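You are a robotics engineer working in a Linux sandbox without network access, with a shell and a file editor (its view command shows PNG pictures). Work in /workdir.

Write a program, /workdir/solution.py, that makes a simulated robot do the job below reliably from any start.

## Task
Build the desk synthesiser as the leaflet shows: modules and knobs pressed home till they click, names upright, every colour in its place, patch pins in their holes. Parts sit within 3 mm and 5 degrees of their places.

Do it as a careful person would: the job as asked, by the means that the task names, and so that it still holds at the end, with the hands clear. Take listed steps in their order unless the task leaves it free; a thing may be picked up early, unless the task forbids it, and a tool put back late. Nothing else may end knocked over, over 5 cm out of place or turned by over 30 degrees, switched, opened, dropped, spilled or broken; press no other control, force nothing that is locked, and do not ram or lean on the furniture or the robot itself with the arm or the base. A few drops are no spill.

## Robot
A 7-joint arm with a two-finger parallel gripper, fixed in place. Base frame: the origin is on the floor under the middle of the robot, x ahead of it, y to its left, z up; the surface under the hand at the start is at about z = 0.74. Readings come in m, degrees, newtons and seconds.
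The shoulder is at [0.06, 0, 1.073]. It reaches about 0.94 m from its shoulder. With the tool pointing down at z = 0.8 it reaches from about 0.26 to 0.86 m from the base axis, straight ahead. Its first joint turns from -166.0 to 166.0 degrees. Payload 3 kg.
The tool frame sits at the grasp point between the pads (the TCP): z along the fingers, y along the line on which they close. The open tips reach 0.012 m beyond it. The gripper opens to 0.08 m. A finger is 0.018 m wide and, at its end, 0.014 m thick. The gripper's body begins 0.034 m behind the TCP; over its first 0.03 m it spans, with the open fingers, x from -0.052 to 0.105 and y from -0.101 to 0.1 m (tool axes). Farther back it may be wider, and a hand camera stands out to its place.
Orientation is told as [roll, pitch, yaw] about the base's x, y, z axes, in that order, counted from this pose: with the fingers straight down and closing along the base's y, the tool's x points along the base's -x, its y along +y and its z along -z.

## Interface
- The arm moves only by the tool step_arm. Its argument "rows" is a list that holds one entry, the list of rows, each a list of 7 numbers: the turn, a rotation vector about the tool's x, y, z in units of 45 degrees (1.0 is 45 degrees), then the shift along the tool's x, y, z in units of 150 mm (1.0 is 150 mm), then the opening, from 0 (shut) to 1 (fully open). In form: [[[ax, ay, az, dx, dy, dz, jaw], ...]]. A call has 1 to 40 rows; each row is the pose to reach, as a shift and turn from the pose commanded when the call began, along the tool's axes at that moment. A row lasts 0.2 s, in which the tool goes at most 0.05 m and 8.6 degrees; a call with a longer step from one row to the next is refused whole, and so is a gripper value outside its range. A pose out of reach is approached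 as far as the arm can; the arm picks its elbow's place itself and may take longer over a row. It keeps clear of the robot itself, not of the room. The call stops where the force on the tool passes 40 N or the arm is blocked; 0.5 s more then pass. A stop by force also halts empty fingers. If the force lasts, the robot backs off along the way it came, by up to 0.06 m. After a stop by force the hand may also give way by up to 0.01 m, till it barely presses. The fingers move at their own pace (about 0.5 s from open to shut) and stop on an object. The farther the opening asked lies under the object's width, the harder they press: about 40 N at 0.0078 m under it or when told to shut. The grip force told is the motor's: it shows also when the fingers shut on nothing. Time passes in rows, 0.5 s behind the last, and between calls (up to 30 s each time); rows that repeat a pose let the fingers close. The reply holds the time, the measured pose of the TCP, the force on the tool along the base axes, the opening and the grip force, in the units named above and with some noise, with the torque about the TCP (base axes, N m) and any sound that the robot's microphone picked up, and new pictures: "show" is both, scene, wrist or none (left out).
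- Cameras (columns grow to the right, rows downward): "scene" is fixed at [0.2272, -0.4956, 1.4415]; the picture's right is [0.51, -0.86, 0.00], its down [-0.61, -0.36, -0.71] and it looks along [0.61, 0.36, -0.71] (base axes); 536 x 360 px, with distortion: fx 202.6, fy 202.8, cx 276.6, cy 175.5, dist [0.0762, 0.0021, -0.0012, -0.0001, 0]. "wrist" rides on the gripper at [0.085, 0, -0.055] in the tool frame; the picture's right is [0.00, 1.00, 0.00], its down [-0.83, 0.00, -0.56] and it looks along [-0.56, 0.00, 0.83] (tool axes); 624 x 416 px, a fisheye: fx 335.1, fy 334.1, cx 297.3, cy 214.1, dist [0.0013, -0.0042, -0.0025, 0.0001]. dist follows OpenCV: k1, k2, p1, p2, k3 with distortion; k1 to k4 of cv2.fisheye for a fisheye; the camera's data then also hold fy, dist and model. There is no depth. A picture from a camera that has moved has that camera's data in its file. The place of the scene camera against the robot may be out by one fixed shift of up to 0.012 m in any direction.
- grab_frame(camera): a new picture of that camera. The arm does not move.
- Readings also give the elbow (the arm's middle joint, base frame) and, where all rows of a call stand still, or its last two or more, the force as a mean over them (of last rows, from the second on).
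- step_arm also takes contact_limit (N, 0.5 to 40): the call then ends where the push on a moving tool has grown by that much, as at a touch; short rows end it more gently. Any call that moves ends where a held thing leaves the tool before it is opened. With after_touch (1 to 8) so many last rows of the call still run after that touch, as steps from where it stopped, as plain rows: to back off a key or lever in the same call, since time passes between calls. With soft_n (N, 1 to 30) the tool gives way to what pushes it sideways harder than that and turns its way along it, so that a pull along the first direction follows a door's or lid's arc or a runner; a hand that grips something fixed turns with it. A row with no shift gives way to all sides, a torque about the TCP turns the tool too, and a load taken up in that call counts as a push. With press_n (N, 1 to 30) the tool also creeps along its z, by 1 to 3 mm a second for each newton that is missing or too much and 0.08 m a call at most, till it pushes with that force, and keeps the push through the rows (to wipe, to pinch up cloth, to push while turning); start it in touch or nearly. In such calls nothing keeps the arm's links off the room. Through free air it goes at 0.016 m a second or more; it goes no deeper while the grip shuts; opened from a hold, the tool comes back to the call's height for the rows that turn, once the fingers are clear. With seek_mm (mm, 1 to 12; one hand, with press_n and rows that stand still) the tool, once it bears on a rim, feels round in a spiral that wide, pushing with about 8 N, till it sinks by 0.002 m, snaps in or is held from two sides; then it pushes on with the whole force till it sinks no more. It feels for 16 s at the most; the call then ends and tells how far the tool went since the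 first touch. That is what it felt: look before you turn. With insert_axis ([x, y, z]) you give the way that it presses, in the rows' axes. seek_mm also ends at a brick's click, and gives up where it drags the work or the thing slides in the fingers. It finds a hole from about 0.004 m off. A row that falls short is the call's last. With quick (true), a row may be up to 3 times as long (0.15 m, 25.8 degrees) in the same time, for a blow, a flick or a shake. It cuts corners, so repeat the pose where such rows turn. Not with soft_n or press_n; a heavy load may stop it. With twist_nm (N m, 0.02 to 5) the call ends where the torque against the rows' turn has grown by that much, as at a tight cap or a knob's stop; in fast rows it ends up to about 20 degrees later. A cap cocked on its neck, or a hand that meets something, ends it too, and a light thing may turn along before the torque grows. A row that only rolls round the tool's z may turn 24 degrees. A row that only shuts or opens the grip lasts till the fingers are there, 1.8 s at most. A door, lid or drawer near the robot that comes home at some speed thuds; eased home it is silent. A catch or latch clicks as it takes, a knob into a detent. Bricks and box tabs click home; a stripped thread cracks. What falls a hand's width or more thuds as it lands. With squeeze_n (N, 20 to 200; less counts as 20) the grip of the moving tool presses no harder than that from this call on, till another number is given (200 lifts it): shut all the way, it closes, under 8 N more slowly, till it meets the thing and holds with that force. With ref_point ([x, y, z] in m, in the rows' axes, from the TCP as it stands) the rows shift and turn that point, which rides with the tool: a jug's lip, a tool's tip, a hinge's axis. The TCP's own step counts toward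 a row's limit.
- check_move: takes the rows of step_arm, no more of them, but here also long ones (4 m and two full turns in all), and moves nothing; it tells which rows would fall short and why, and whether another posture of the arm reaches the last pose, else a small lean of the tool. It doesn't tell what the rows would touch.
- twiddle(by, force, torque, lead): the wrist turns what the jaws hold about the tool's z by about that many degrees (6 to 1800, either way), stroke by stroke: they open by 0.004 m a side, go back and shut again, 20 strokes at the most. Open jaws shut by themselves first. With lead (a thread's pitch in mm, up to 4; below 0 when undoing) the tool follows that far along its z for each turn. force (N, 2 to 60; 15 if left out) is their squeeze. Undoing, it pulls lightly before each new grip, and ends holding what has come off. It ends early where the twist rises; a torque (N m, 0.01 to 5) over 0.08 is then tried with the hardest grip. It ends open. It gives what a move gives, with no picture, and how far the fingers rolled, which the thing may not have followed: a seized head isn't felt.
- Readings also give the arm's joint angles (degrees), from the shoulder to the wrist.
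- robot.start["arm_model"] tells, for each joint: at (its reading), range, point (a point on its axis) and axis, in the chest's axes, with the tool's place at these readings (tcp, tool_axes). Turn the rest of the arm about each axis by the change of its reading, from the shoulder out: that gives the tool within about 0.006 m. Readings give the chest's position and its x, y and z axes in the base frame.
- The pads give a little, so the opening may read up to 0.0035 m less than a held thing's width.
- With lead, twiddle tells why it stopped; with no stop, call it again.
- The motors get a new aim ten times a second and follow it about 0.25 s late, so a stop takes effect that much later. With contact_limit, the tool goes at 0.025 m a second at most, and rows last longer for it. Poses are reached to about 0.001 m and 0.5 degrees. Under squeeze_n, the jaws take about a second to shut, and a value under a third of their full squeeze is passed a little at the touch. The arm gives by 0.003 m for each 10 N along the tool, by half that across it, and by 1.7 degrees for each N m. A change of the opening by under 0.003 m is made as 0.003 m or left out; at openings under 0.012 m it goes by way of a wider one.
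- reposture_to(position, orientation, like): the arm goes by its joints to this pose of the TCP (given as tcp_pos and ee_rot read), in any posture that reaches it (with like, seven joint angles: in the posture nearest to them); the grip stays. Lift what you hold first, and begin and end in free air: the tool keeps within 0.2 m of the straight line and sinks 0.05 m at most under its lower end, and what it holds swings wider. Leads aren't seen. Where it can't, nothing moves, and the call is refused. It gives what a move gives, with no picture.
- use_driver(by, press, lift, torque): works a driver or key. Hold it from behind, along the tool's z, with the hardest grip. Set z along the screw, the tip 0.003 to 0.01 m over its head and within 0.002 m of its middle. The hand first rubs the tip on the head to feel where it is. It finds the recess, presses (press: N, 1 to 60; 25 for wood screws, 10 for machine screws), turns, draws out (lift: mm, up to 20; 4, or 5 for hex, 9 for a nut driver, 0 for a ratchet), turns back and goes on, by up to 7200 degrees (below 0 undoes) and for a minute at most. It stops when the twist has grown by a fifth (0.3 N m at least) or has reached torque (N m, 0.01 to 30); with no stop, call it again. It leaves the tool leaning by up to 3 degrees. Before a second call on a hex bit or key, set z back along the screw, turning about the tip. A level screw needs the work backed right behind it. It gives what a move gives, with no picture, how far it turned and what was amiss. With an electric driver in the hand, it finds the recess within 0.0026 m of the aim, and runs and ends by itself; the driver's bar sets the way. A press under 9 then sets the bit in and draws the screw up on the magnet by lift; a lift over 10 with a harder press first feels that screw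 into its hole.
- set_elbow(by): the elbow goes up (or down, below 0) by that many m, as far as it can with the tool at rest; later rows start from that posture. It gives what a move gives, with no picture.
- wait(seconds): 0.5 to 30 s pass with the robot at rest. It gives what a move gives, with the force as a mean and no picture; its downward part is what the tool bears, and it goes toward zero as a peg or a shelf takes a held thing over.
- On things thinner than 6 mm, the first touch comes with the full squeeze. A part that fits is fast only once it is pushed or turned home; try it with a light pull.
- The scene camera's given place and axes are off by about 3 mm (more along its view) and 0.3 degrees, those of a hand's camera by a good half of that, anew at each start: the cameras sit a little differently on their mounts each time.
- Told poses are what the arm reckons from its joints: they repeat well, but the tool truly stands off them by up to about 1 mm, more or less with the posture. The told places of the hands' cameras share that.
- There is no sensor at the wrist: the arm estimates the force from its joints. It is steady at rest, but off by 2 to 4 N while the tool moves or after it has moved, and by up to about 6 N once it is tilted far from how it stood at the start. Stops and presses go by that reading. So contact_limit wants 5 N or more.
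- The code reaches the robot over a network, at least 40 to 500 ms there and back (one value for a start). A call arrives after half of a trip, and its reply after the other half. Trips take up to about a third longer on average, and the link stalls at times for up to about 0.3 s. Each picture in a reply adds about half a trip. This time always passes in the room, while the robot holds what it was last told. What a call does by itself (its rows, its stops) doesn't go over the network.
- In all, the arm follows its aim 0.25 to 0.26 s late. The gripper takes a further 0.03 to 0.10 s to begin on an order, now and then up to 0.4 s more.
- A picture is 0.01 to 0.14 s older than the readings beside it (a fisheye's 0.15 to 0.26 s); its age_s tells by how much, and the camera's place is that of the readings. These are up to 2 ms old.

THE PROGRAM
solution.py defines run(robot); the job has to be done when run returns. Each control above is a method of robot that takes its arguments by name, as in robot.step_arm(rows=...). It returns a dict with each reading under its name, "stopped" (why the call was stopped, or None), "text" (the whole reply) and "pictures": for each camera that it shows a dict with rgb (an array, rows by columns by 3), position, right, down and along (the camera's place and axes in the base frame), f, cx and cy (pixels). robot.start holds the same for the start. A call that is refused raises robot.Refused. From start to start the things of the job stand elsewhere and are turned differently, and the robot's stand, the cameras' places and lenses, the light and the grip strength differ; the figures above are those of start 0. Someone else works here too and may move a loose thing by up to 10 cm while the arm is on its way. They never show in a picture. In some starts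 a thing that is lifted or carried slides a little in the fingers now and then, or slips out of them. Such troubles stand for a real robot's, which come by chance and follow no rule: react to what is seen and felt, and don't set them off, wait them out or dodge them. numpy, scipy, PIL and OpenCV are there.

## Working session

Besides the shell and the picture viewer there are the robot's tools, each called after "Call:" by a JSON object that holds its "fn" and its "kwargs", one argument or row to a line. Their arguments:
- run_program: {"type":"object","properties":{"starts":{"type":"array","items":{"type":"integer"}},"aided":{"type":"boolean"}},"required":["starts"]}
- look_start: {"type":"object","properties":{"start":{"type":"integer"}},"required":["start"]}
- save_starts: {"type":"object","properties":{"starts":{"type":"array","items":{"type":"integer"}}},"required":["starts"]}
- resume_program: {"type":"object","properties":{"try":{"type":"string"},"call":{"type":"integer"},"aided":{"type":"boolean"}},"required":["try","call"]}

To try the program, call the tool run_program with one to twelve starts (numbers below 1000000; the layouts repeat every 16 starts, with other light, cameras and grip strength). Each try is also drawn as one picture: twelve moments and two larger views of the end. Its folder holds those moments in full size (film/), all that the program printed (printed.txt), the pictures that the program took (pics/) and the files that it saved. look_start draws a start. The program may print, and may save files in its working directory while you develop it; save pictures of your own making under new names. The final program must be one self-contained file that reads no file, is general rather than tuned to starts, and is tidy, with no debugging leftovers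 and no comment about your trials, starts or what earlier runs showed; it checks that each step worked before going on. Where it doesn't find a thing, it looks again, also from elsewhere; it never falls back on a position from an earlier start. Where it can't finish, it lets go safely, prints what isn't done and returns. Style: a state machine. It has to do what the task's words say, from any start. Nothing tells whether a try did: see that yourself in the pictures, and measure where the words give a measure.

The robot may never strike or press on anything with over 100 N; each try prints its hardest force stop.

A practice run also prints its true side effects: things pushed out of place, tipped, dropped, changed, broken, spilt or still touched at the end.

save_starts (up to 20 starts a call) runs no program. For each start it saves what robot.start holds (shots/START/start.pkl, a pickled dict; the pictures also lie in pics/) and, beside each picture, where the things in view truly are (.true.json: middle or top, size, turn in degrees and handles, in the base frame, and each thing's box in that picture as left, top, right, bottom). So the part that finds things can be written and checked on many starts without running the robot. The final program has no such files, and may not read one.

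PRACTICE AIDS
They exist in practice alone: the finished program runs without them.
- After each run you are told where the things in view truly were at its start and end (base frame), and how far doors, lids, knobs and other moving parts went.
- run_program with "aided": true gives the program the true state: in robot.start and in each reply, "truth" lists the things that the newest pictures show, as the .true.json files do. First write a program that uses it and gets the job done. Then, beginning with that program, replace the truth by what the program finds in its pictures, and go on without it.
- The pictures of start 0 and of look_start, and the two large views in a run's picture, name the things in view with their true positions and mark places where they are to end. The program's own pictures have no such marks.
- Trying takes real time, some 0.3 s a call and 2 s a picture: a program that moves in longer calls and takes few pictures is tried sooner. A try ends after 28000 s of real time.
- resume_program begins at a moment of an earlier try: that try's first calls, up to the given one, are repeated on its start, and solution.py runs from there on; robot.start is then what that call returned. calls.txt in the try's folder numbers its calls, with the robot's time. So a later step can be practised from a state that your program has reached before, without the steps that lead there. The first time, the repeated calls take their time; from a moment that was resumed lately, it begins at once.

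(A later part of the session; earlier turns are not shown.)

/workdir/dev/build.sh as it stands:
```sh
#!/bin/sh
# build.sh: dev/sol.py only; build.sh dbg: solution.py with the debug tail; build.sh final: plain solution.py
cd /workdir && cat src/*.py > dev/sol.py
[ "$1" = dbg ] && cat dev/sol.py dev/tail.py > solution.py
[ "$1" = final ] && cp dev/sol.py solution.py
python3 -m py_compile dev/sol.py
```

```bash
cd /workdir; cat src/10_base.py src/20_arm.py
```

```text
"""Builds the desk synthesiser: modules into the case, knobs onto the shafts, pins into the holes.

Lengths are in metres and angles in degrees. The case's frame has x toward the patch panel and
y toward the end where the names stand; a module's frame has y toward its name.
"""
import itertools
import math
from dataclasses import dataclass, replace
from functools import cached_property

import cv2
import numpy as np
from scipy import ndimage
from scipy.optimize import least_squares
from scipy.spatial.transform import Rotation

UP = np.array([0.0, 0.0, 1.0])

# The leaflet: modules from left to right with their upper and lower knobs, then the pins.
MODULES = (('oscillator', 'silver', ('red', 'black')),
           ('filter', 'blue', ('cream', 'black')),
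           ('envelope', 'orange', ('black', 'cream')),
           ('echo', 'green', ('cream', 'red')),
           ('output', 'black', ('red',)))
PINS = (('red', 'A1'), ('red', 'C2'), ('yellow', 'B3'), ('yellow', 'D4'),
        ('green', 'D1'), ('green', 'A4'))

# Heights above the floor.
DESK = 0.740
BOARD = DESK + 0.006
RIM = DESK + 0.009
BLOCK = DESK + 0.021
PATCH_PANEL = DESK + 0.040
MODULE_PANEL = DESK + 0.042

# Sizes of the parts, and the places in the case's frame.
CASE_HALF = np.array([0.180, 0.070])
MODULE_HALF = np.array([0.0225, 0.064])
MODULE_HEIGHT = 0.028
TAB_HALF = np.array([0.0045, 0.011])
TAB_HEIGHT = 0.018
MODULE_BOXES = np.array([[(-0.0225, -0.064, -0.002), (0.0225, 0.064, 0.0)],
                         [(-0.0195, -0.052, -0.0273), (0.0195, 0.052, -0.002)],
                         [(-0.004, -0.0102, 0.0), (0.004, 0.0102, 0.0175)]])
SHAFTS = (0.034, -0.034)
SHAFT_BOX = np.array([(-0.0015, -0.0015, 0.0), (0.0015, 0.0015, 0.013)])
BAYS = -0.141 + 0.0455 * np.arange(5)
HOLES = np.array([(0.088 + 0.022 * column, 0.022 - 0.022 * row)
                  for column in range(4) for row in range(4)])
TRAY_HALF = np.array([0.085, 0.145])
RIM_WIDTH = 0.0035
BLOCK_HALF = np.array([0.070, 0.040])
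BLOCK_Y = 0.085
BLOCK_HOLES = np.array([(x, BLOCK_Y + y) for x in (-0.05, 0.0, 0.05) for y in (-0.025, 0.025)])
RADIUS = {'knob': 0.008, 'pin': 0.006}
LENGTH = {'knob': 0.017, 'pin': 0.020}
TIP_RADIUS = 0.0023
TIP_LENGTH = 0.013

FULL_OPENING = 0.08
STRAIGHT_ELBOW = 34.0
LINK_RADIUS = 0.062

# The hand camera's place and line of sight in the tool's frame.
CAMERA = np.array([0.085, 0.0, -0.055])
SIGHT = np.array([-0.562, 0.0, 0.827])


def unit(v):
    return v / np.maximum(np.linalg.norm(v, axis=-1, keepdims=True), 1e-12)


def wrap(angle):
    return (angle + 180.0) % 360.0 - 180.0


def bearing(v):
    return np.degrees(np.arctan2(v[..., 1], v[..., 0]))


def heading(yaw, rise=0.0):
    """Unit vectors at these bearings, rising by so many degrees."""
    yaw, rise = np.broadcast_arrays(np.radians(yaw), np.radians(rise))
    return np.stack([np.cos(yaw) * np.cos(rise), np.sin(yaw) * np.cos(rise), np.sin(rise)], -1)


def tool_axes(yaw, tilt, bank=0.0):
    """The tool's axes as columns; a tilt above 0 lifts the camera's side, a bank the side of its y."""
    yaw, tilt, bank = np.broadcast_arrays(yaw, tilt, bank)
    ahead, up = heading(yaw), heading(yaw + 90.0, bank + 90.0)
    cos, sin = np.cos(np.radians(tilt))[..., None], np.sin(np.radians(tilt))[..., None]
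    return np.stack([sin * up - cos * ahead, heading(yaw + 90.0, bank), -sin * ahead - cos * up], -1)


def tool_angles(axes):
    """The yaw, tilt and bank of a tool with these axes."""
    yaw, bank = bearing(axes[..., 1]) - 90.0, np.degrees(np.arcsin(axes[..., 2, 1]))
    return yaw, np.degrees(np.arctan2(axes[..., 2, 0], -axes[..., 2, 2])), bank


def lattice(*axes):
    """All combinations of the values, one to a row."""
    return np.stack(np.meshgrid(*axes, indexing='ij'), -1).reshape(-1, len(axes))


def outline(half, step):
    """Points round a rectangle and their outward normals."""
    points, normals = [], []
    for axis, sign in itertools.product((0, 1), (-1, 1)):
        side = half[1 - axis]
        along = np.linspace(-side, side, max(2, int(2 * side / step)) + 2)[1:-1]
        points.append(np.insert(along[:, None], axis, sign * half[axis], 1))
        normals.append(np.tile(sign * np.eye(2)[axis], (len(along), 1)))
    return np.concatenate(points), np.concatenate(normals)


def spread(poses, points):
    """Flat points of a thing's frame in the room, for poses given as rows of x, y, z, yaw."""
    poses = np.asarray(poses, float)[..., None, :]
    points = np.asarray(points, float)
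    return (poses[..., :3] + points[..., :1] * heading(poses[..., 3])
            + points[..., 1:2] * heading(poses[..., 3] + 90.0))


@dataclass
class Frame:
    """A flat thing's middle, at the height of its face, and its turn."""
    x: float
    y: float
    z: float
    yaw: float

    @property
    def row(self):
        return np.array([self.x, self.y, self.z, self.yaw])

    def at(self, x=0.0, y=0.0, z=None):
        point = spread(self.row, [(x, y)])[0]
        return point if z is None else np.append(point[:2], z)

    def local(self, points):
        offset = np.asarray(points)[..., :2] - (self.x, self.y)
        return np.stack([offset @ heading(self.yaw)[:2], offset @ heading(self.yaw + 90.0)[:2]], -1)

    def box(self, half, x=0.0, y=0.0):
        return spread(self.row, np.array([(-1, -1), (1, -1), (1, 1), (-1, 1)]) * half + (x, y))

    def covers(self, points, half):
        return (np.abs(self.local(points)) <= half).all(-1)


# ----------------------------------------------------------------------------------- the arm

@dataclass
class Pose:
    """The tool's place, yaw, tilt and bank."""
    place: np.ndarray
    yaw: float
    tilt: float
    bank: float = 0.0

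    @property
    def axes(self):
        return tool_axes(self.yaw, self.tilt, self.bank)

    def moved(self, shift):
        return replace(self, place=self.place + shift)

    def resembles(self, other):
        return (np.linalg.norm(self.place - other.place) < 0.012 and abs(wrap(self.yaw - other.yaw)) < 20
                and abs(self.tilt - other.tilt) < 12)

    def at_height(self, z):
        return replace(self, place=np.append(self.place[:2], z))


class Kinematics:
    """The arm as seven turns about the axes given in the arm model."""

    def __init__(self, start):
        model = start['arm_model']
        origin, chest = np.array(start['chest position']), np.array(start['chest axes']).T
        self.zero = np.radians(model['at'])
        self.limits = np.radians(model['range']).T
        self.points = origin + np.array(model['point']) @ chest.T
        self.axes = unit(np.array(model['axis']) @ chest.T)
        self.tcp = origin + chest @ np.array(model['tcp'])
        self.tool = Rotation.from_matrix(chest @ np.array(model['tool_axes']).T).as_matrix()
        self.shoulder = self.points[0]

    def azimuth(self, places):
        return bearing(places - self.shoulder)

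    def radius(self, places):
        return np.linalg.norm((places - self.shoulder)[..., :2], axis=-1)

    def roll(self, places, yaws):
        """About the last joint's angle for this yaw of the tool."""
        middle = np.degrees(self.limits[:, 6].mean())
        return middle + wrap(self.azimuth(places) - yaws - middle)

    def forward(self, joints):
        """Tool place, tool axes, joint points and joint axes for a batch of postures."""
        turn, shift = np.tile(np.eye(3), (len(joints), 1, 1)), np.zeros((len(joints), 3))
        points, axes = np.empty((2, len(joints), 7, 3))
        for i, axis in enumerate(self.axes):
            points[:, i], axes[:, i] = turn @ self.points[i] + shift, turn @ axis
            turn = turn @ Rotation.from_rotvec(np.outer(joints[:, i] - self.zero[i], axis)).as_matrix()
            shift = points[:, i] - turn @ self.points[i]
        return turn @ self.tcp + shift, turn @ self.tool, points, axes

    def links(self, joints):
        """For each posture, the middles of balls that stand for the wrist and the forearm."""
        tcp, axes, points, pivots = self.forward(joints)
        wrist, side, back = points[:, 5], pivots[:, 5], unit(points[:, 3] - points[:, 5])
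        balls = [tcp - length * axes[:, :, 2] for length in (0.15, 0.21, 0.27)]
        balls += [wrist + aside * side + behind * back for aside, behind in (
            (-0.01, 0.0), (0.04, 0.0), (0.085, 0.0), (0.065, 0.07), (0.055, 0.14), (0.02, 0.21), (0.0, 0.3))]
        return np.stack(balls, 1)

    def solve(self, places, axes, joints, steps=25):
        """Postures for these tool poses near the given ones, and the degrees they have to spare."""
        for step in range(steps + 1):
            at, now, points, pivots = self.forward(joints)
            turn = Rotation.from_matrix(axes @ now.transpose(0, 2, 1)).as_rotvec()
            miss = np.concatenate([places - at, 0.25 * turn], 1)
            size = np.linalg.norm(miss, axis=1)
            if step == steps or size.max() < 2e-4:
                break
            rates = np.concatenate([np.cross(pivots, at[:, None] - points), 0.25 * pivots], 2)
            damped = rates.transpose(0, 2, 1) @ rates + (1e-4 + 0.1 * size ** 2)[:, None, None] * np.eye(6)
            joints = np.clip(joints + (rates @ np.linalg.solve(damped, miss[..., None]))[..., 0], *self.limits)
        spare = np.degrees(np.minimum(joints - self.limits[0], self.limits[1] - joints).min(1))
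        spare = np.minimum(spare, np.degrees(joints[:, 3]) - STRAIGHT_ELBOW)
        return joints, np.where(size < 1e-3, spare, -1.0)

    def posture(self, places, axes):
        """Postures with the elbow up for these tool poses, and the degrees they have to spare."""
        seeds = np.tile([0.0, 25.0, 0.0, 110.0, 0.0, 45.0, 0.0], (len(places), 1))
        seeds[:, 0], seeds[:, 6] = self.azimuth(places), self.roll(places, tool_angles(axes)[0])
        return self.solve(places, axes, np.clip(np.radians(seeds), *self.limits))

    def posture_for(self, pose):
        return self.posture(pose.place[None], pose.axes[None])[0][0]

    def follow(self, joints, poses):
        """The postures in which the arm runs through these poses from this one; None if it can't."""
        postures = [joints[None]]
        for pose in poses:
            after, spare = self.solve(pose.place[None], pose.axes[None], postures[-1], steps=8)
            if spare[0] < 1.0 or np.abs(after - postures[-1]).max() > 0.6:
                return None
            postures.append(after)
        return np.concatenate(postures)


class Slipped(Exception):
    """The held thing has left the fingers."""


class Hindered(Exception):
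    """A move could not be made as planned."""


class Arm:
    """Moves the tool in the base frame and keeps the latest readings."""

    def __init__(self, robot):
        self.robot = robot
        self.kinematics = Kinematics(robot.start)
        self.reply = robot.start
        self.opening = FULL_OPENING
        self.gentle = False
        self.held_width = None
        self.clicks = self.pops = 0

    @property
    def place(self):
        return np.array(self.reply['tcp_pos'])

    @property
    def axes(self):
        return Rotation.from_euler('xyz', self.reply['ee_rot'], degrees=True).as_matrix() @ tool_axes(0.0, 0.0)

    @property
    def pose(self):
        return Pose(self.place, *tool_angles(self.axes))

    @property
    def joints(self):
        return np.radians(self.reply['joint angles'])

    @property
    def width(self):
        return self.reply['grip_width']

    def call(self, control, **arguments):
        """Uses one of the robot's controls, listens for latches and notices a lost hold."""
        try:
            self.reply = control(**arguments)
        except self.robot.Refused as refusal:
            raise Hindered(str(refusal)) from None
        sounds = ' '.join(text for text in self.reply['text'].split('\n') if text.startswith('heard'))
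        self.pops += sounds.count('pop')
        self.clicks += sounds.count('snap') + sounds.count('click') - sounds.count('pop')
        if self.held_width and (self.width < 0.004 or 'left the tool' in (self.reply['stopped'] or '')):
            self.held_width = None
            raise Slipped()

    def send(self, steps, show='none', **options):
        """One call of step_arm with these turns and shifts; whether it ran to its end."""
        rows = [[*map(float, step), self.opening / FULL_OPENING] for step in steps]
        squeeze = 20 if self.gentle and not self.opening else 200
        self.call(self.robot.step_arm, rows=[rows], show=show, squeeze_n=squeeze, **options)
        return not self.reply['stopped'] and 'out of reach' not in self.reply['text']

    def run(self, poses, show='none', **options):
        """Runs through poses that lie a row apart; whether the tool came to the last."""
        for first in range(0, len(poses), 40):
            place, axes = self.place, self.axes
            steps = [np.append(Rotation.from_matrix(axes.T @ pose.axes).as_rotvec() / (np.pi / 4),
                               (pose.place - place) @ axes / 0.15) for pose in poses[first:first + 40]]
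            if not self.send(steps, show if first + 40 >= len(poses) else 'none', **options):
                return False
        return True

    def go(self, goal, step=0.02, **options):
        """Goes straight to a pose nearby."""
        start = self.pose
        goal = replace(goal, yaw=start.yaw + wrap(goal.yaw - start.yaw))
        return self.run(line(start, goal, step), **options)

    def feel_to(self, goal):
        """Goes slowly to the pose, or as far as the first touch; the height that is still missing."""
        self.go(goal, step=0.005, contact_limit=8.0)
        return self.place[2] - goal.place[2]

    def rise(self, height):
        return self.go(self.pose.moved(height * UP), step=0.012)

    def rest(self, rows=1, **options):
        return self.send(np.zeros((rows, 6)), **options)

    def open_to(self, opening):
        self.held_width = None
        self.opening = min(opening, FULL_OPENING)
        self.rest(2)

    def shut(self, gentle=False):
        self.opening, self.gentle = 0.0, gentle
        self.rest(3)

    def press(self, force, rows=6, **options):
        """Presses straight down and then takes most of the load off again; whether nothing ended the call early."""
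        unstopped = self.rest(rows, press_n=force, insert_axis=[float(-z) for z in self.axes[2]], **options)
        self.ease()
        return unstopped

    def seek(self):
        """Feels round for the opening under the held thing; False where the spiral runs out without one."""
        self.ease()
        start = self.place
        return not self.press(10.0, rows=3, seek_mm=5) or np.linalg.norm((self.place - start)[:2]) < 0.004

    def ease(self):
        excess = self.reply['wrist_force'][2] - 6.0
        if excess > 4.0:
            self.send([np.append(np.zeros(3), 0.00022 * excess * self.axes[2] / 0.15)])

    def elbow_sags(self):
        """Whether the elbow has wandered from the place over the arm that the plans count on."""
        postures = np.array([self.joints, self.kinematics.posture_for(self.pose)])
        now, planned = self.kinematics.forward(postures)[2][:, 3]
        return np.linalg.norm(now - planned) > 0.035 and now[2] < planned[2] - 0.002

    def lift_elbow(self):
        self.call(self.robot.set_elbow, by=0.3)

    def reposture(self, goal):
        """Goes to the pose by the joints, into the posture with the elbow up."""
        angles = Rotation.from_matrix(goal.axes @ tool_axes(0.0, 0.0)).as_euler('xyz', degrees=True)
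        self.call(self.robot.reposture_to, position=goal.place.tolist(), orientation=angles.tolist(),
                  like=np.degrees(self.kinematics.posture_for(goal)).tolist())


def line(start, goal, step):
    """Poses a row apart from start to goal."""
    shift, angles = goal.place - start.place, np.array([start.yaw, start.tilt, start.bank])
    turn = (goal.yaw, goal.tilt, goal.bank) - angles
    count = max(1, math.ceil(np.linalg.norm(shift) / step), math.ceil(np.linalg.norm(turn) / 7.5))
    return [Pose(start.place + share * shift, *(angles + share * turn)) for share in np.arange(1, count + 1) / count]
```

```bash
cd /workdir; cat src/50_job.py
```

```text
# ----------------------------------------------------------------------------------- the job

MOST_TRIES = 14
ENTRY = {'module': 0.027, 'knob': 0.010, 'pin': 0.013}
CLICK_FORCE = 28.0


def leaflet():
    """The seats in the order in which the leaflet fills them."""
    modules = [Seat(f'{name} module', 'module', colour, x, 0.0) for (name, colour, _), x in zip(MODULES, BAYS)]
    knobs = [Seat(f'{place} knob of the {module.name}', 'knob', colour, module.x, y, module)
             for module, (_, _, colours) in zip(modules, MODULES)
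             for place, colour, y in zip(('upper', 'lower'), colours, SHAFTS)]
    pins = [Seat(f'{colour} pin in {hole}', 'pin', colour, *HOLES[4 * 'ABCD'.index(hole[0]) + int(hole[1]) - 1])
            for colour, hole in PINS]
    return modules + knobs + pins


class Job:
    """The state machine: each state does one step, checks it and returns the next state."""

    def __init__(self, robot):
        self.arm, self.room = Arm(robot), Room()
        self.kinematics = self.arm.kinematics
        self.pilot = Pilot(self.arm, self.room)
        self.eyes = Eyes(self.pilot)
        self.seats = leaflet()
        self.views = []
        self.seat = self.part = self.grasp = self.home = self.goal = None
        self.lost_at = []
        self.doubted = []
        self.failed_grasps = []
        self.seated = False
        self.clicks = self.pops = 0
        self.searches = self.reviews = self.hindrances = 0

    def run(self):
        state = self.find_case
        while state:
            try:
                state = state()
            except Slipped:
                state = self.after_slip
            except Hindered:
                state = self.back_off

    @property
    def open_seats(self):
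        return [seat for seat in self.seats if seat not in self.room.fitted]

    @property
    def wanted_modules(self):
        return [seat.colour for seat in self.open_seats if seat.kind == 'module']

    @property
    def click_owed(self):
        """Whether the part in hand has yet to click, or a latch has opened since the last check."""
        return self.arm.clicks < self.clicks + (self.seat.kind != 'pin')

    def overview(self, azimuth, outward):
        """A picture from high over this bearing, with the camera's side toward the robot or away."""
        target = np.append(self.kinematics.shoulder[:2], DESK) + (0.55 if outward else 0.68) * heading(azimuth)
        yaw, tilt = (azimuth + 180.0, 40.0) if outward else (azimuth, 15.0)
        return self.eyes.picture_from(Pose(sighting(target, yaw, tilt, 0.5), yaw, tilt))

    # Getting to know the room.

    def find_case(self):
        """Looks round till the case is in sight, then charts the desk about it."""
        glances = []
        for azimuth in (25, -10, 60, 95, -45, 130, -80):
            glances.append(self.overview(azimuth, outward=False))
            score, case = search(glances[-1:], lambda step: draw_case(step, 0), PATCH_PANEL)[0]
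            if score > 0.62:
                break
        else:
            score, case = search(glances, lambda step: draw_case(step, 0), PATCH_PANEL)[0]
        middle = self.kinematics.azimuth(case.at())
        self.views = [self.overview(middle + turn, outward=False) for turn in (-70, -35, 0, 35)]
        self.views += [self.overview(middle + turn, outward=True) for turn in (52, 17, -17, -52)]
        self.room.case = search(self.views, lambda step: draw_case(step, 0), PATCH_PANEL)[0][1]
        self.eyes.mount = fit_mount(self.views, self.room.case)
        self.room.chart(self.eyes.adjust(self.views))
        return self.calibrate

    def calibrate(self):
        """Measures the camera's mount and colour cast on the patch panel, from four sides."""
        eyes, room = self.eyes, self.room
        if not (eyes.look_at_case() or eyes.look_at_case((-0.05, 0.05))):
            return self.finish
        middle, views = room.case.at(*HOLES.mean(0)), []
        for turn, tilt, distance in ((-70, 0, 0.18), (0, 20, 0.26), (70, 10, 0.2), (170, 10, 0.2)):
            yaws = self.kinematics.azimuth(middle) + turn + np.array([0, -20, 20, -40, 40])
            views += eyes.look(middle, distance, yaws=yaws, tilt=tilt)
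        eyes.mount = fit_mount(self.views + views, room.case)
        eyes.white = panel_colour(eyes.adjust(views), room.case)
        self.views = eyes.adjust(self.views + views)
        eyes.look_at_case()
        return self.find_parts

    def find_parts(self):
        """Finds the modules, the tray, and the knobs and pins on and round it."""
        eyes, room = self.eyes, self.room
        eyes.find_modules(self.views, self.wanted_modules)
        trays = []
        for score, tray in search(self.views, draw_tray, BOARD)[:5]:
            quality, tray = fit_tray(nearest(self.views, tray.at(), 4) or self.views, replace(tray, z=RIM), 0.006)
            trays.append((score + 2 * quality - room.case.covers(tray.at(), CASE_HALF + 0.06), tray))
        tray = max(trays, key=lambda item: item[0])[1]
        close = [view for y, side in ((-0.13, 0.09), (0.0, -0.09), (0.13, 0.09))
                 for view in eyes.look(tray.at(0.0, y), 0.29, (-side, side), tray.yaw + BROADSIDE)]
        room.tray = fit_tray(close, tray, 0.003)[1]
        self.views += close
        room.chart(self.views)
        eyes.find_small_parts(close, room.tray, 0.27)
        self.views = []
        return self.choose

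    def search_again(self):
        """Looks over the desk for a missing part, from other places each time."""
        self.searches += 1
        room = self.room
        yaws = 75.0 * self.searches + np.arange(0.0, 360.0, 30.0)
        toward_tray = unit(room.tray.at(z=DESK) - room.case.at(z=DESK))
        row = room.case.at(z=DESK) + np.outer((-0.2, -0.32, 0.0, -0.44, 0.2), toward_tray)
        tray = [room.tray.at(x, y) for x, y in ((0, 0), (0, 0.15), (0, -0.15), (-0.14, 0.08), (-0.14, -0.08))]
        places = np.array([*row, *tray] if self.seat.kind == 'module' else [*tray, *row[::-1]])
        places += 0.03 * heading(130.0 * self.searches)
        tilt = 0.0 if self.seat.kind == 'module' and self.searches % 2 else 27.0
        for point in (*self.lost_at, *places[room.on_desk(places, -0.05)]):
            self.scan(point, 0.27, 0.17, yaws, tilt)
            if any(part.failures < 3 and self.plain(part) for part in self.candidates()):
                return self.choose
        self.seat.tries += 3
        return self.choose

    @staticmethod
    def plain(part):
        """Whether the part was seen well enough to stop looking for it."""
        return part.kind != 'module' or part.quality > SURE_MODULE_QUALITY

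    def scan(self, point, distance, reach, yaws=None, tilt=27.0):
        """Takes a stereo pair of this place and renews what is known of the parts there."""
        views, frame = self.eyes.look(point, distance, (-distance / 4, distance / 4), yaws, tilt), Frame(*point, 0.0)
        if self.seat.kind != 'module':
            self.eyes.follow_tray(views)
            self.eyes.find_small_parts(views, frame, reach, {self.seat.colour: 0.005 * self.seat.tries})
            self.eyes.find_hidden(views, self.seat, frame, reach)
            return views
        self.eyes.find_modules(views, self.wanted_modules, frame, reach + 0.06)
        if not any(self.plain(part) and frame.covers(part.centre, reach + 0.06) for part in self.candidates()):
            self.eyes.find_fallen(views, self.seat.colour, frame, reach)
        return views

    # One part after the other.

    def candidates(self):
        return [part for part in self.room.loose if (part.kind, part.colour) == (self.seat.kind, self.seat.colour)]

    def choose(self):
        """Takes up the leaflet's next seat and a part for it, first one that is in the way on the case."""
        ready = [seat for seat in self.open_seats if seat.tries < MOST_TRIES and seat.base not in self.open_seats]
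        if not ready:
            return self.review
        self.seat = ready[0]
        parts = [part for part in self.candidates() if part.failures < 5]
        if not parts:
            return self.search_again
        self.part = max(parts, key=lambda part: part.quality - 0.15 * part.failures
                        + 0.4 * (part.kind != 'module' and self.room.case.covers(part.centre, CASE_HALF)))
        return self.inspect

    def inspect(self):
        """Looks closely at the chosen part, which may have been moved since it was last seen."""
        self.seat.tries += 1
        known = self.part
        setbacks = known.failures + self.seat.tries // 4
        yaws, tilt = 100.0 * setbacks + np.arange(0.0, 360.0, 30.0) if setbacks else None, 27.0
        if known.kind == 'module' and not known.standing:
            yaws = bearing(known.axis) + (-1) ** known.failures * np.array([20, -20, 50, -50, 80, -80, 120, -120, 180])
            tilt -= min(known.slant, 32.0)
        earlier = self.candidates()
        views = self.scan(known.centre, 0.22, 0.06, yaws, tilt)
        fresh = [part for part in self.candidates() if part not in earlier]
        same = [part for part in fresh if self.bears_out(known, part)]
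        self.room.forget([known])
        if not same:
            faint = [part for part in fresh if not self.plain(part)]
            self.room.forget(faint if known in self.doubted else [])
            self.doubted += faint
            if known.kind != 'module':
                self.eyes.find_small_parts(views, known.frame, 0.16)
            return self.choose
        self.part = min(same, key=lambda part: np.linalg.norm(part.centre - known.centre))
        self.part.failures = max(self.part.failures, known.failures * self.part.overlaps(known))
        for seat in self.open_seats:
            if self.part.sits_like(seat.part(self.room.case)):
                self.seat = seat
                return self.adopt
        if self.part.kind == 'module' and not self.part.standing:
            return self.inspect if known.standing else self.plan
        if self.part.kind == 'knob':
            self.eyes.find_bore(self.part, views)
        return self.plan if self.part.way_known else self.give_up_part

    def bears_out(self, known, part):
        """Whether a new sighting is of the known part; a faint one has to repeat its pose."""
        apart = np.linalg.norm(part.centre - known.centre)
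        if self.plain(part):
            return apart < 0.04
        return apart < 0.012 and part.axis @ known.axis > 0.93 and abs(part.name @ known.name) > 0.96

    def adopt(self):
        """Leaves a part that is found in its seat there, and presses it if it has to click."""
        self.room.loose.remove(self.part)
        self.home, self.seated = self.seat.part(self.room.case), True
        return self.check if self.part.kind == 'pin' else self.press_home

    def give_up_part(self):
        self.part.failures += 1
        return self.choose

    def plan(self):
        """Chooses a grasp that leads to the seat, or else to a place where the part lies better."""
        part, planner = self.part, Planner(self.kinematics, self.room, self.part)
        module, lying = part.kind == 'module', not part.standing
        grasps = planner.grasps(part)
        if lying and not module and (part.failures or all(grasp.value < 1.2 for grasp in grasps)):
            grasps += planner.skewed_grasps(part)
        for grasp in grasps:
            grasp.value -= 0.5 * sum(grasp.pose.resembles(pose) for pose in self.failed_grasps)
        grasps.sort(key=lambda grasp: -grasp.value)
        homes = [] if module and lying else [self.seat.part(self.room.case)]
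        if part.kind == 'pin' and lying:
            homes += self.room.block_homes(part)
        for least in (1.3, -np.inf):
            good = [grasp for grasp in grasps if grasp.value > least]
            for self.home in homes:
                self.grasp, self.goal = planner.direct(good, self.home)
                if self.grasp:
                    return self.grip
            self.home, self.grasp = None, planner.indirect(good if part.failures < 2 or not part.upright else [])
            if self.grasp:
                return self.grip
            awkward = lying and not any(grasp.value > (0.2 if module else 0.8) for grasp in grasps)
            if (awkward or lying and least < 0) and part.failures < 4 and planner.nudging(part):
                return self.nudge
        return self.give_up_part

    def nudge(self):
        """Rolls a hemmed-in knob or pin into the open, or tips an overturned module back."""
        pose, shift = Planner(self.kinematics, self.room, self.part).nudging(self.part)
        self.arm.opening = FULL_OPENING if self.part.kind == 'module' else 0.0
        self.pilot.travel(pose.moved(0.016 * UP))
        self.arm.go(pose.moved(-0.001 * UP), step=0.002, contact_limit=6.0)
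        self.arm.ease()
        self.arm.go(self.arm.pose.moved(shift), step=0.003, contact_limit=15.0)
        self.arm.rise(0.03)
        self.part.centre = self.part.centre + shift / 2
        return self.inspect if self.seat.tries < MOST_TRIES else self.choose

    def grip(self):
        """Closes on the part, gently if it is only to be put down again, and lifts it if its width is found."""
        arm, grasp = self.arm, self.grasp
        arm.opening = grasp.opening
        self.failed_grasps.append(grasp.pose)
        self.pilot.travel(grasp.pose.moved(0.02 * heading(grasp.pose.yaw + 90.0, grasp.pose.bank + 90.0)))
        if arm.feel_to(grasp.pose) < 0.003:
            arm.shut(gentle=self.home is None)
            if abs(arm.width + 0.001 - grasp.width) < 0.001 + 0.07 * grasp.width:
                self.failed_grasps.pop()
                self.room.take(self.part)
                grasp.offset = ((self.part.centre - arm.place) @ arm.axes - grasp.centre) * (1, 0, 1)
                arm.held_width = arm.width
                arm.rise(0.018)
                return self.insert if self.home else self.set_down
            arm.open_to(grasp.opening)
        arm.rise(0.03)
        self.part.failures += 1
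        return self.inspect if self.seat.tries < MOST_TRIES else self.choose

    def carry_to(self, pose):
        self.pilot.travel(pose, (self.part.bulk() - self.grasp.pose.place) @ self.grasp.pose.axes)

    def release(self):
        self.arm.open_to(self.grasp.width + 0.007)
        self.arm.rise(0.035)

    def as_held(self, pose):
        """The planned pose, corrected for where the fingers have truly closed on the part."""
        return pose.moved(-pose.axes @ self.grasp.offset)

    def insert(self):
        """Brings the held part into its bay, shaft or hole, and presses what has to click."""
        arm, kind, pose = self.arm, self.part.kind, self.as_held(self.goal)
        self.carry_to(pose.moved((ENTRY[kind] + 0.007) * UP))
        found = arm.feel_to(pose.moved(0.0015 * UP)) < 0.004 or arm.seek()
        if not found or arm.place[2] - pose.place[2] > ENTRY[kind] - 0.004:
            arm.rise(0.015)
            self.part.failures += 1
            return self.set_down
        if kind != 'pin' and self.click_owed:
            arm.press(CLICK_FORCE)
        self.release()
        if not self.room.case.covers(self.home.centre, CASE_HALF):
            return self.left_at(self.home)
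        self.seated = False
        return self.press_home if self.click_owed else self.check

    def press_home(self):
        """Presses the part with the shut fingertips till it clicks; after a pop also those near it."""
        arm = self.arm
        parts = [seat.part(self.room.case) for seat in (self.seat, *self.room.fitted) if seat.kind != 'pin']
        parts.sort(key=lambda part: np.linalg.norm(part.centre - self.home.centre))
        arm.shut()
        for part in parts[:6 if arm.pops > self.pops else 1]:
            if self.click_owed:
                pose = Planner(self.kinematics, self.room).touching(part.crown, arm.pose.yaw)
                self.pilot.travel(pose.moved((ENTRY[part.kind] + 0.007) * UP))
                arm.feel_to(pose)
                arm.press(30.0, rows=10)
                arm.rise(0.02)
        return self.check

    def check(self):
        """Looks whether the part is in its place, and where the case now stands."""
        views = self.eyes.look_at_case() or self.eyes.look_at_case((-0.05, 0.05))
        clicked = self.seat.kind != 'pin' and not self.click_owed
        self.clicks, self.pops = self.arm.clicks, self.arm.pops
        if clicked or self.seated or views and self.eyes.in_place(views, self.seat.part(self.room.case)):
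            self.room.fitted.append(self.seat)
            self.lost_at = []
        else:
            self.lost_at = [self.home.centre]
            self.scan(self.home.centre, 0.22, 0.12)
        return self.choose

    def set_down(self):
        """Puts the held part down where it suits the next grasp, or else where it came from."""
        resting = Planner(self.kinematics, self.room).resting(self.grasp)
        pose, part = resting[:2] if resting else (self.grasp.pose, self.part)
        pose = self.as_held(pose)
        self.carry_to(pose.moved(ENTRY[part.kind] * UP))
        self.arm.feel_to(pose)
        self.arm.ease()
        self.release()
        if self.home:
            self.eyes.look_at_case()
        return self.left_at(part)

    def left_at(self, part):
        failures = self.part.failures if self.home else (self.part.failures + 1) * self.part.upright
        self.part = replace(part, failures=failures)
        self.room.loose.append(self.part)
        return self.inspect if self.seat.tries < MOST_TRIES else self.choose

    # Mishaps, and the end.

    def after_slip(self):
        """Looks for the part that has left the fingers, a little way back along their path."""
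        back = (self.grasp.pose.place - self.arm.place)[:2]
        under = np.append(self.arm.place[:2] + unit(back) * min(0.07, np.linalg.norm(back)), DESK)
        self.lost_at = [under]
        self.arm.rise(0.04)
        self.arm.rest(8)
        self.scan(under, 0.27, 0.17)
        return self.choose

    def back_off(self):
        """Frees the hand after a move that failed, puts down what it holds and tries anew."""
        self.hindrances += 1
        if self.hindrances > 12:
            return self.finish
        self.arm.rise(0.04)
        if self.arm.held_width:
            return self.set_down
        if self.seat is None:
            return self.find_case
        self.seat.tries += 1
        return self.give_up_part if self.part else self.choose

    def review(self):
        """Looks over the work once more, and goes back to what is not in its place."""
        self.reviews += 1
        views = self.eyes.look_at_case((-0.05, 0.05))
        amiss = [seat for seat in self.room.fitted if views and seat.kind == 'pin'
                 and not self.eyes.in_place(views, seat.part(self.room.case))]
        self.room.fitted = [seat for seat in self.room.fitted if seat not in amiss]
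        self.lost_at = [seat.part(self.room.case).centre for seat in amiss]
        for seat in self.open_seats:
            seat.tries = min(seat.tries, MOST_TRIES // 2)
        for part in self.room.loose:
            part.failures = min(part.failures, 1)
        return self.choose if self.open_seats and self.reviews < 3 else self.finish

    def finish(self):
        """Leaves the hand open and clear of the desk, and tells what is not done."""
        for seat in self.open_seats:
            print(f'Not done: the {seat.name}.')
        try:
            if self.arm.held_width:
                self.arm.feel_to(self.arm.pose.at_height(DESK + 0.012))
            self.arm.open_to(self.arm.width + 0.01)
            self.arm.go(self.arm.pose.at_height(max(self.arm.place[2], DESK + 0.25)))
        except (Slipped, Hindered):
            print('The hand could not be drawn back.')


def run(robot):
    Job(robot).run()
```

View /workdir/v/end_040_0.png

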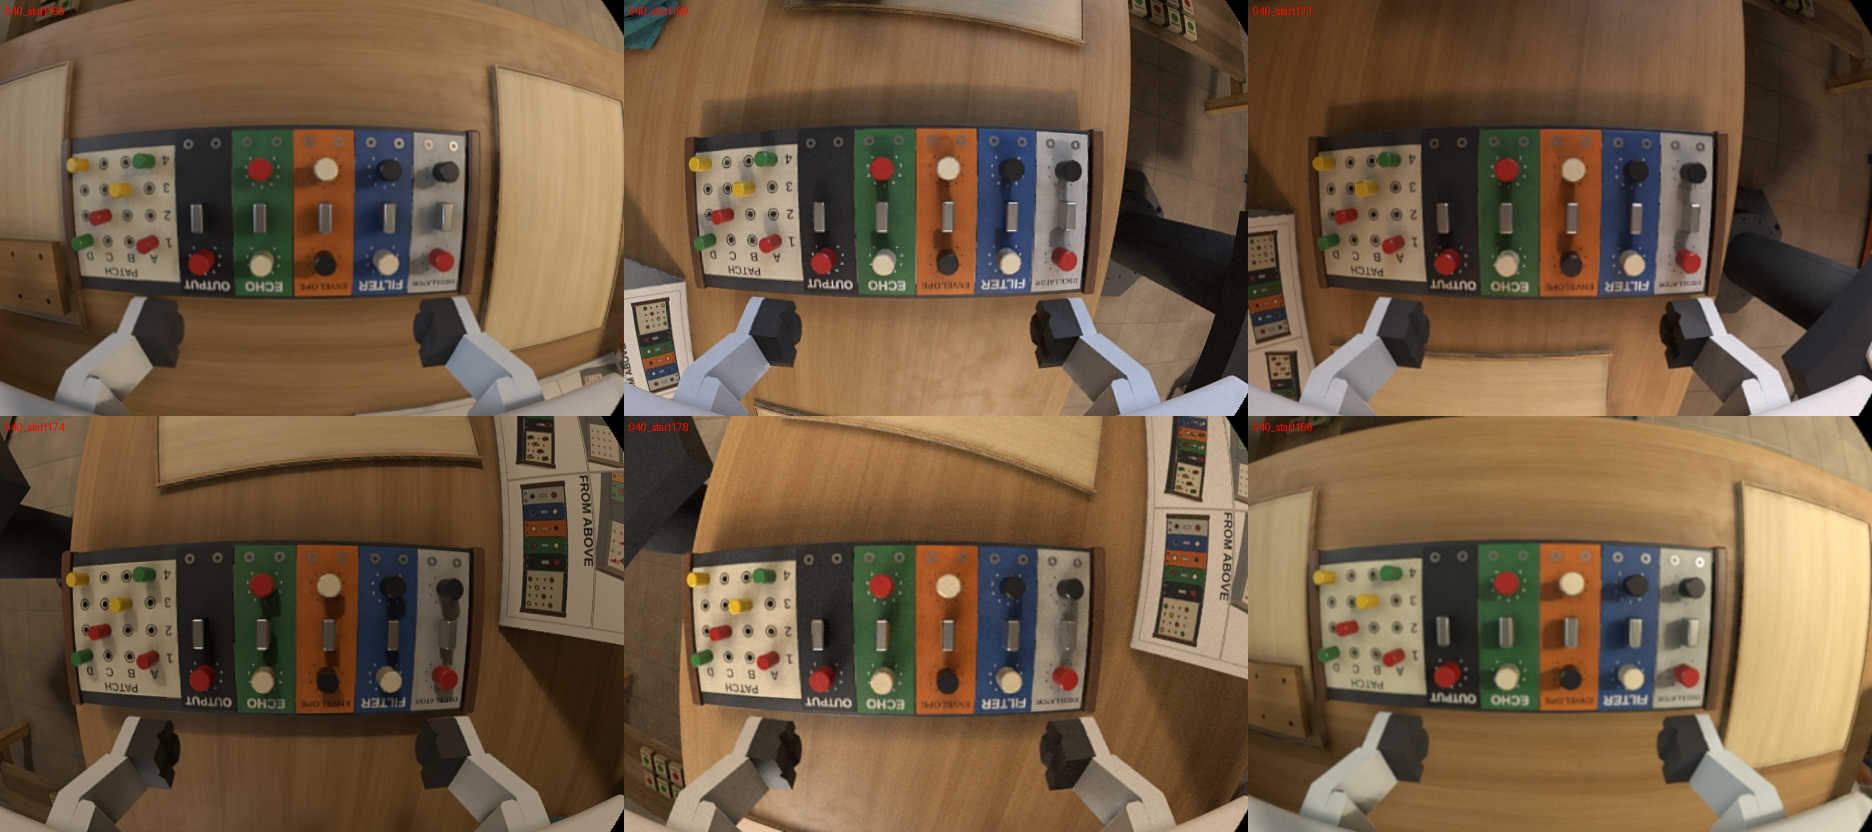

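```bash
cd /workdir; sh dev/build.sh final; cp -r src src_041; cp solution.py dev/final_041.py; awk 'length>120{print FILENAME": "FNR}' solution.py; python3 -m pyflakes solution.py 2>&1 | head; grep -n "print(\|open(\|import " solution.py; python3 - <<'EOF'
import re, ast, collections
s = open('/workdir/solution.py').read()
t = ast.parse(s)
names = collections.Counter(re.findall(r'[A-Za-z_][A-Za-z_0-9]*', s))
for n in ast.walk(t):
    if isinstance(n, (ast.FunctionDef, ast.ClassDef)) and names[n.name] < 2: print('unused def', n.name)
    if isinstance(n, ast.Name) and isinstance(n.ctx, ast.Store) and names[n.id] < 2: print('unused name', n.id)
    if isinstance(n, ast.Attribute) and isinstance(n.ctx, ast.Store) and names[n.attr] < 2: print('unused attr', n.attr)
for f in ast.walk(t):
    if isinstance(f, ast.FunctionDef):
        loads = {n.id for n in ast.walk(f) if isinstance(n, ast.Name) and isinstance(n.ctx, ast.Load)}
        for n in ast.walk(f):
            if isinstance(n, ast.Name) and isinstance(n.ctx, ast.Store) and n.id not in loads and n.id != '_': print('unused local', f.name, n.id)
        for a in f.args.args:
            if a.arg not in loads and a.arg != 'self': print('unused arg', f.name, a.arg)
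EOF
grep -n "#" solution.py | head -60; wc -l solution.py
```

```text
python3.13: No module named pyflakes
6:import itertools
7:import math
8:from dataclasses import dataclass, replace
9:from functools import cached_property
11:import cv2
12:import numpy as np
13:from scipy import ndimage
14:from scipy.optimize import least_squares
15:from scipy.spatial.transform import Rotation
2506:            print(f'Not done: the {seat.name}.')
2513:            print('The hand could not be drawn back.')
19:# The leaflet: modules from left to right with their upper and lower knobs, then the pins.
28:# Heights above the floor.
36:# Sizes of the parts, and the places in the case's frame.
64:# The hand camera's place and line of sight in the tool's frame.
152:# ----------------------------------------------------------------------------------- the arm
394:# ---------------------------------------------------------------------------------- pictures
622:# ---------------------------------------------------------------------- the case and the tray
732:# --------------------------------------------------------------------------------- the parts
852:# ---------------------------------------------------------------------------- seeing modules
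1054:# --------------------------------------------------------------------- seeing knobs and pins
1200:# ---------------------------------------------------------------------------------- the room
1508:# ---------------------------------------------------------------------------------- planning
1820:# ------------------------------------------------------------------- travelling and looking
2108:# ----------------------------------------------------------------------------------- the job
2173:    # Getting to know the room.
2262:    # One part after the other.
2464:    # Mishaps, and the end.
2517 solution.py
```

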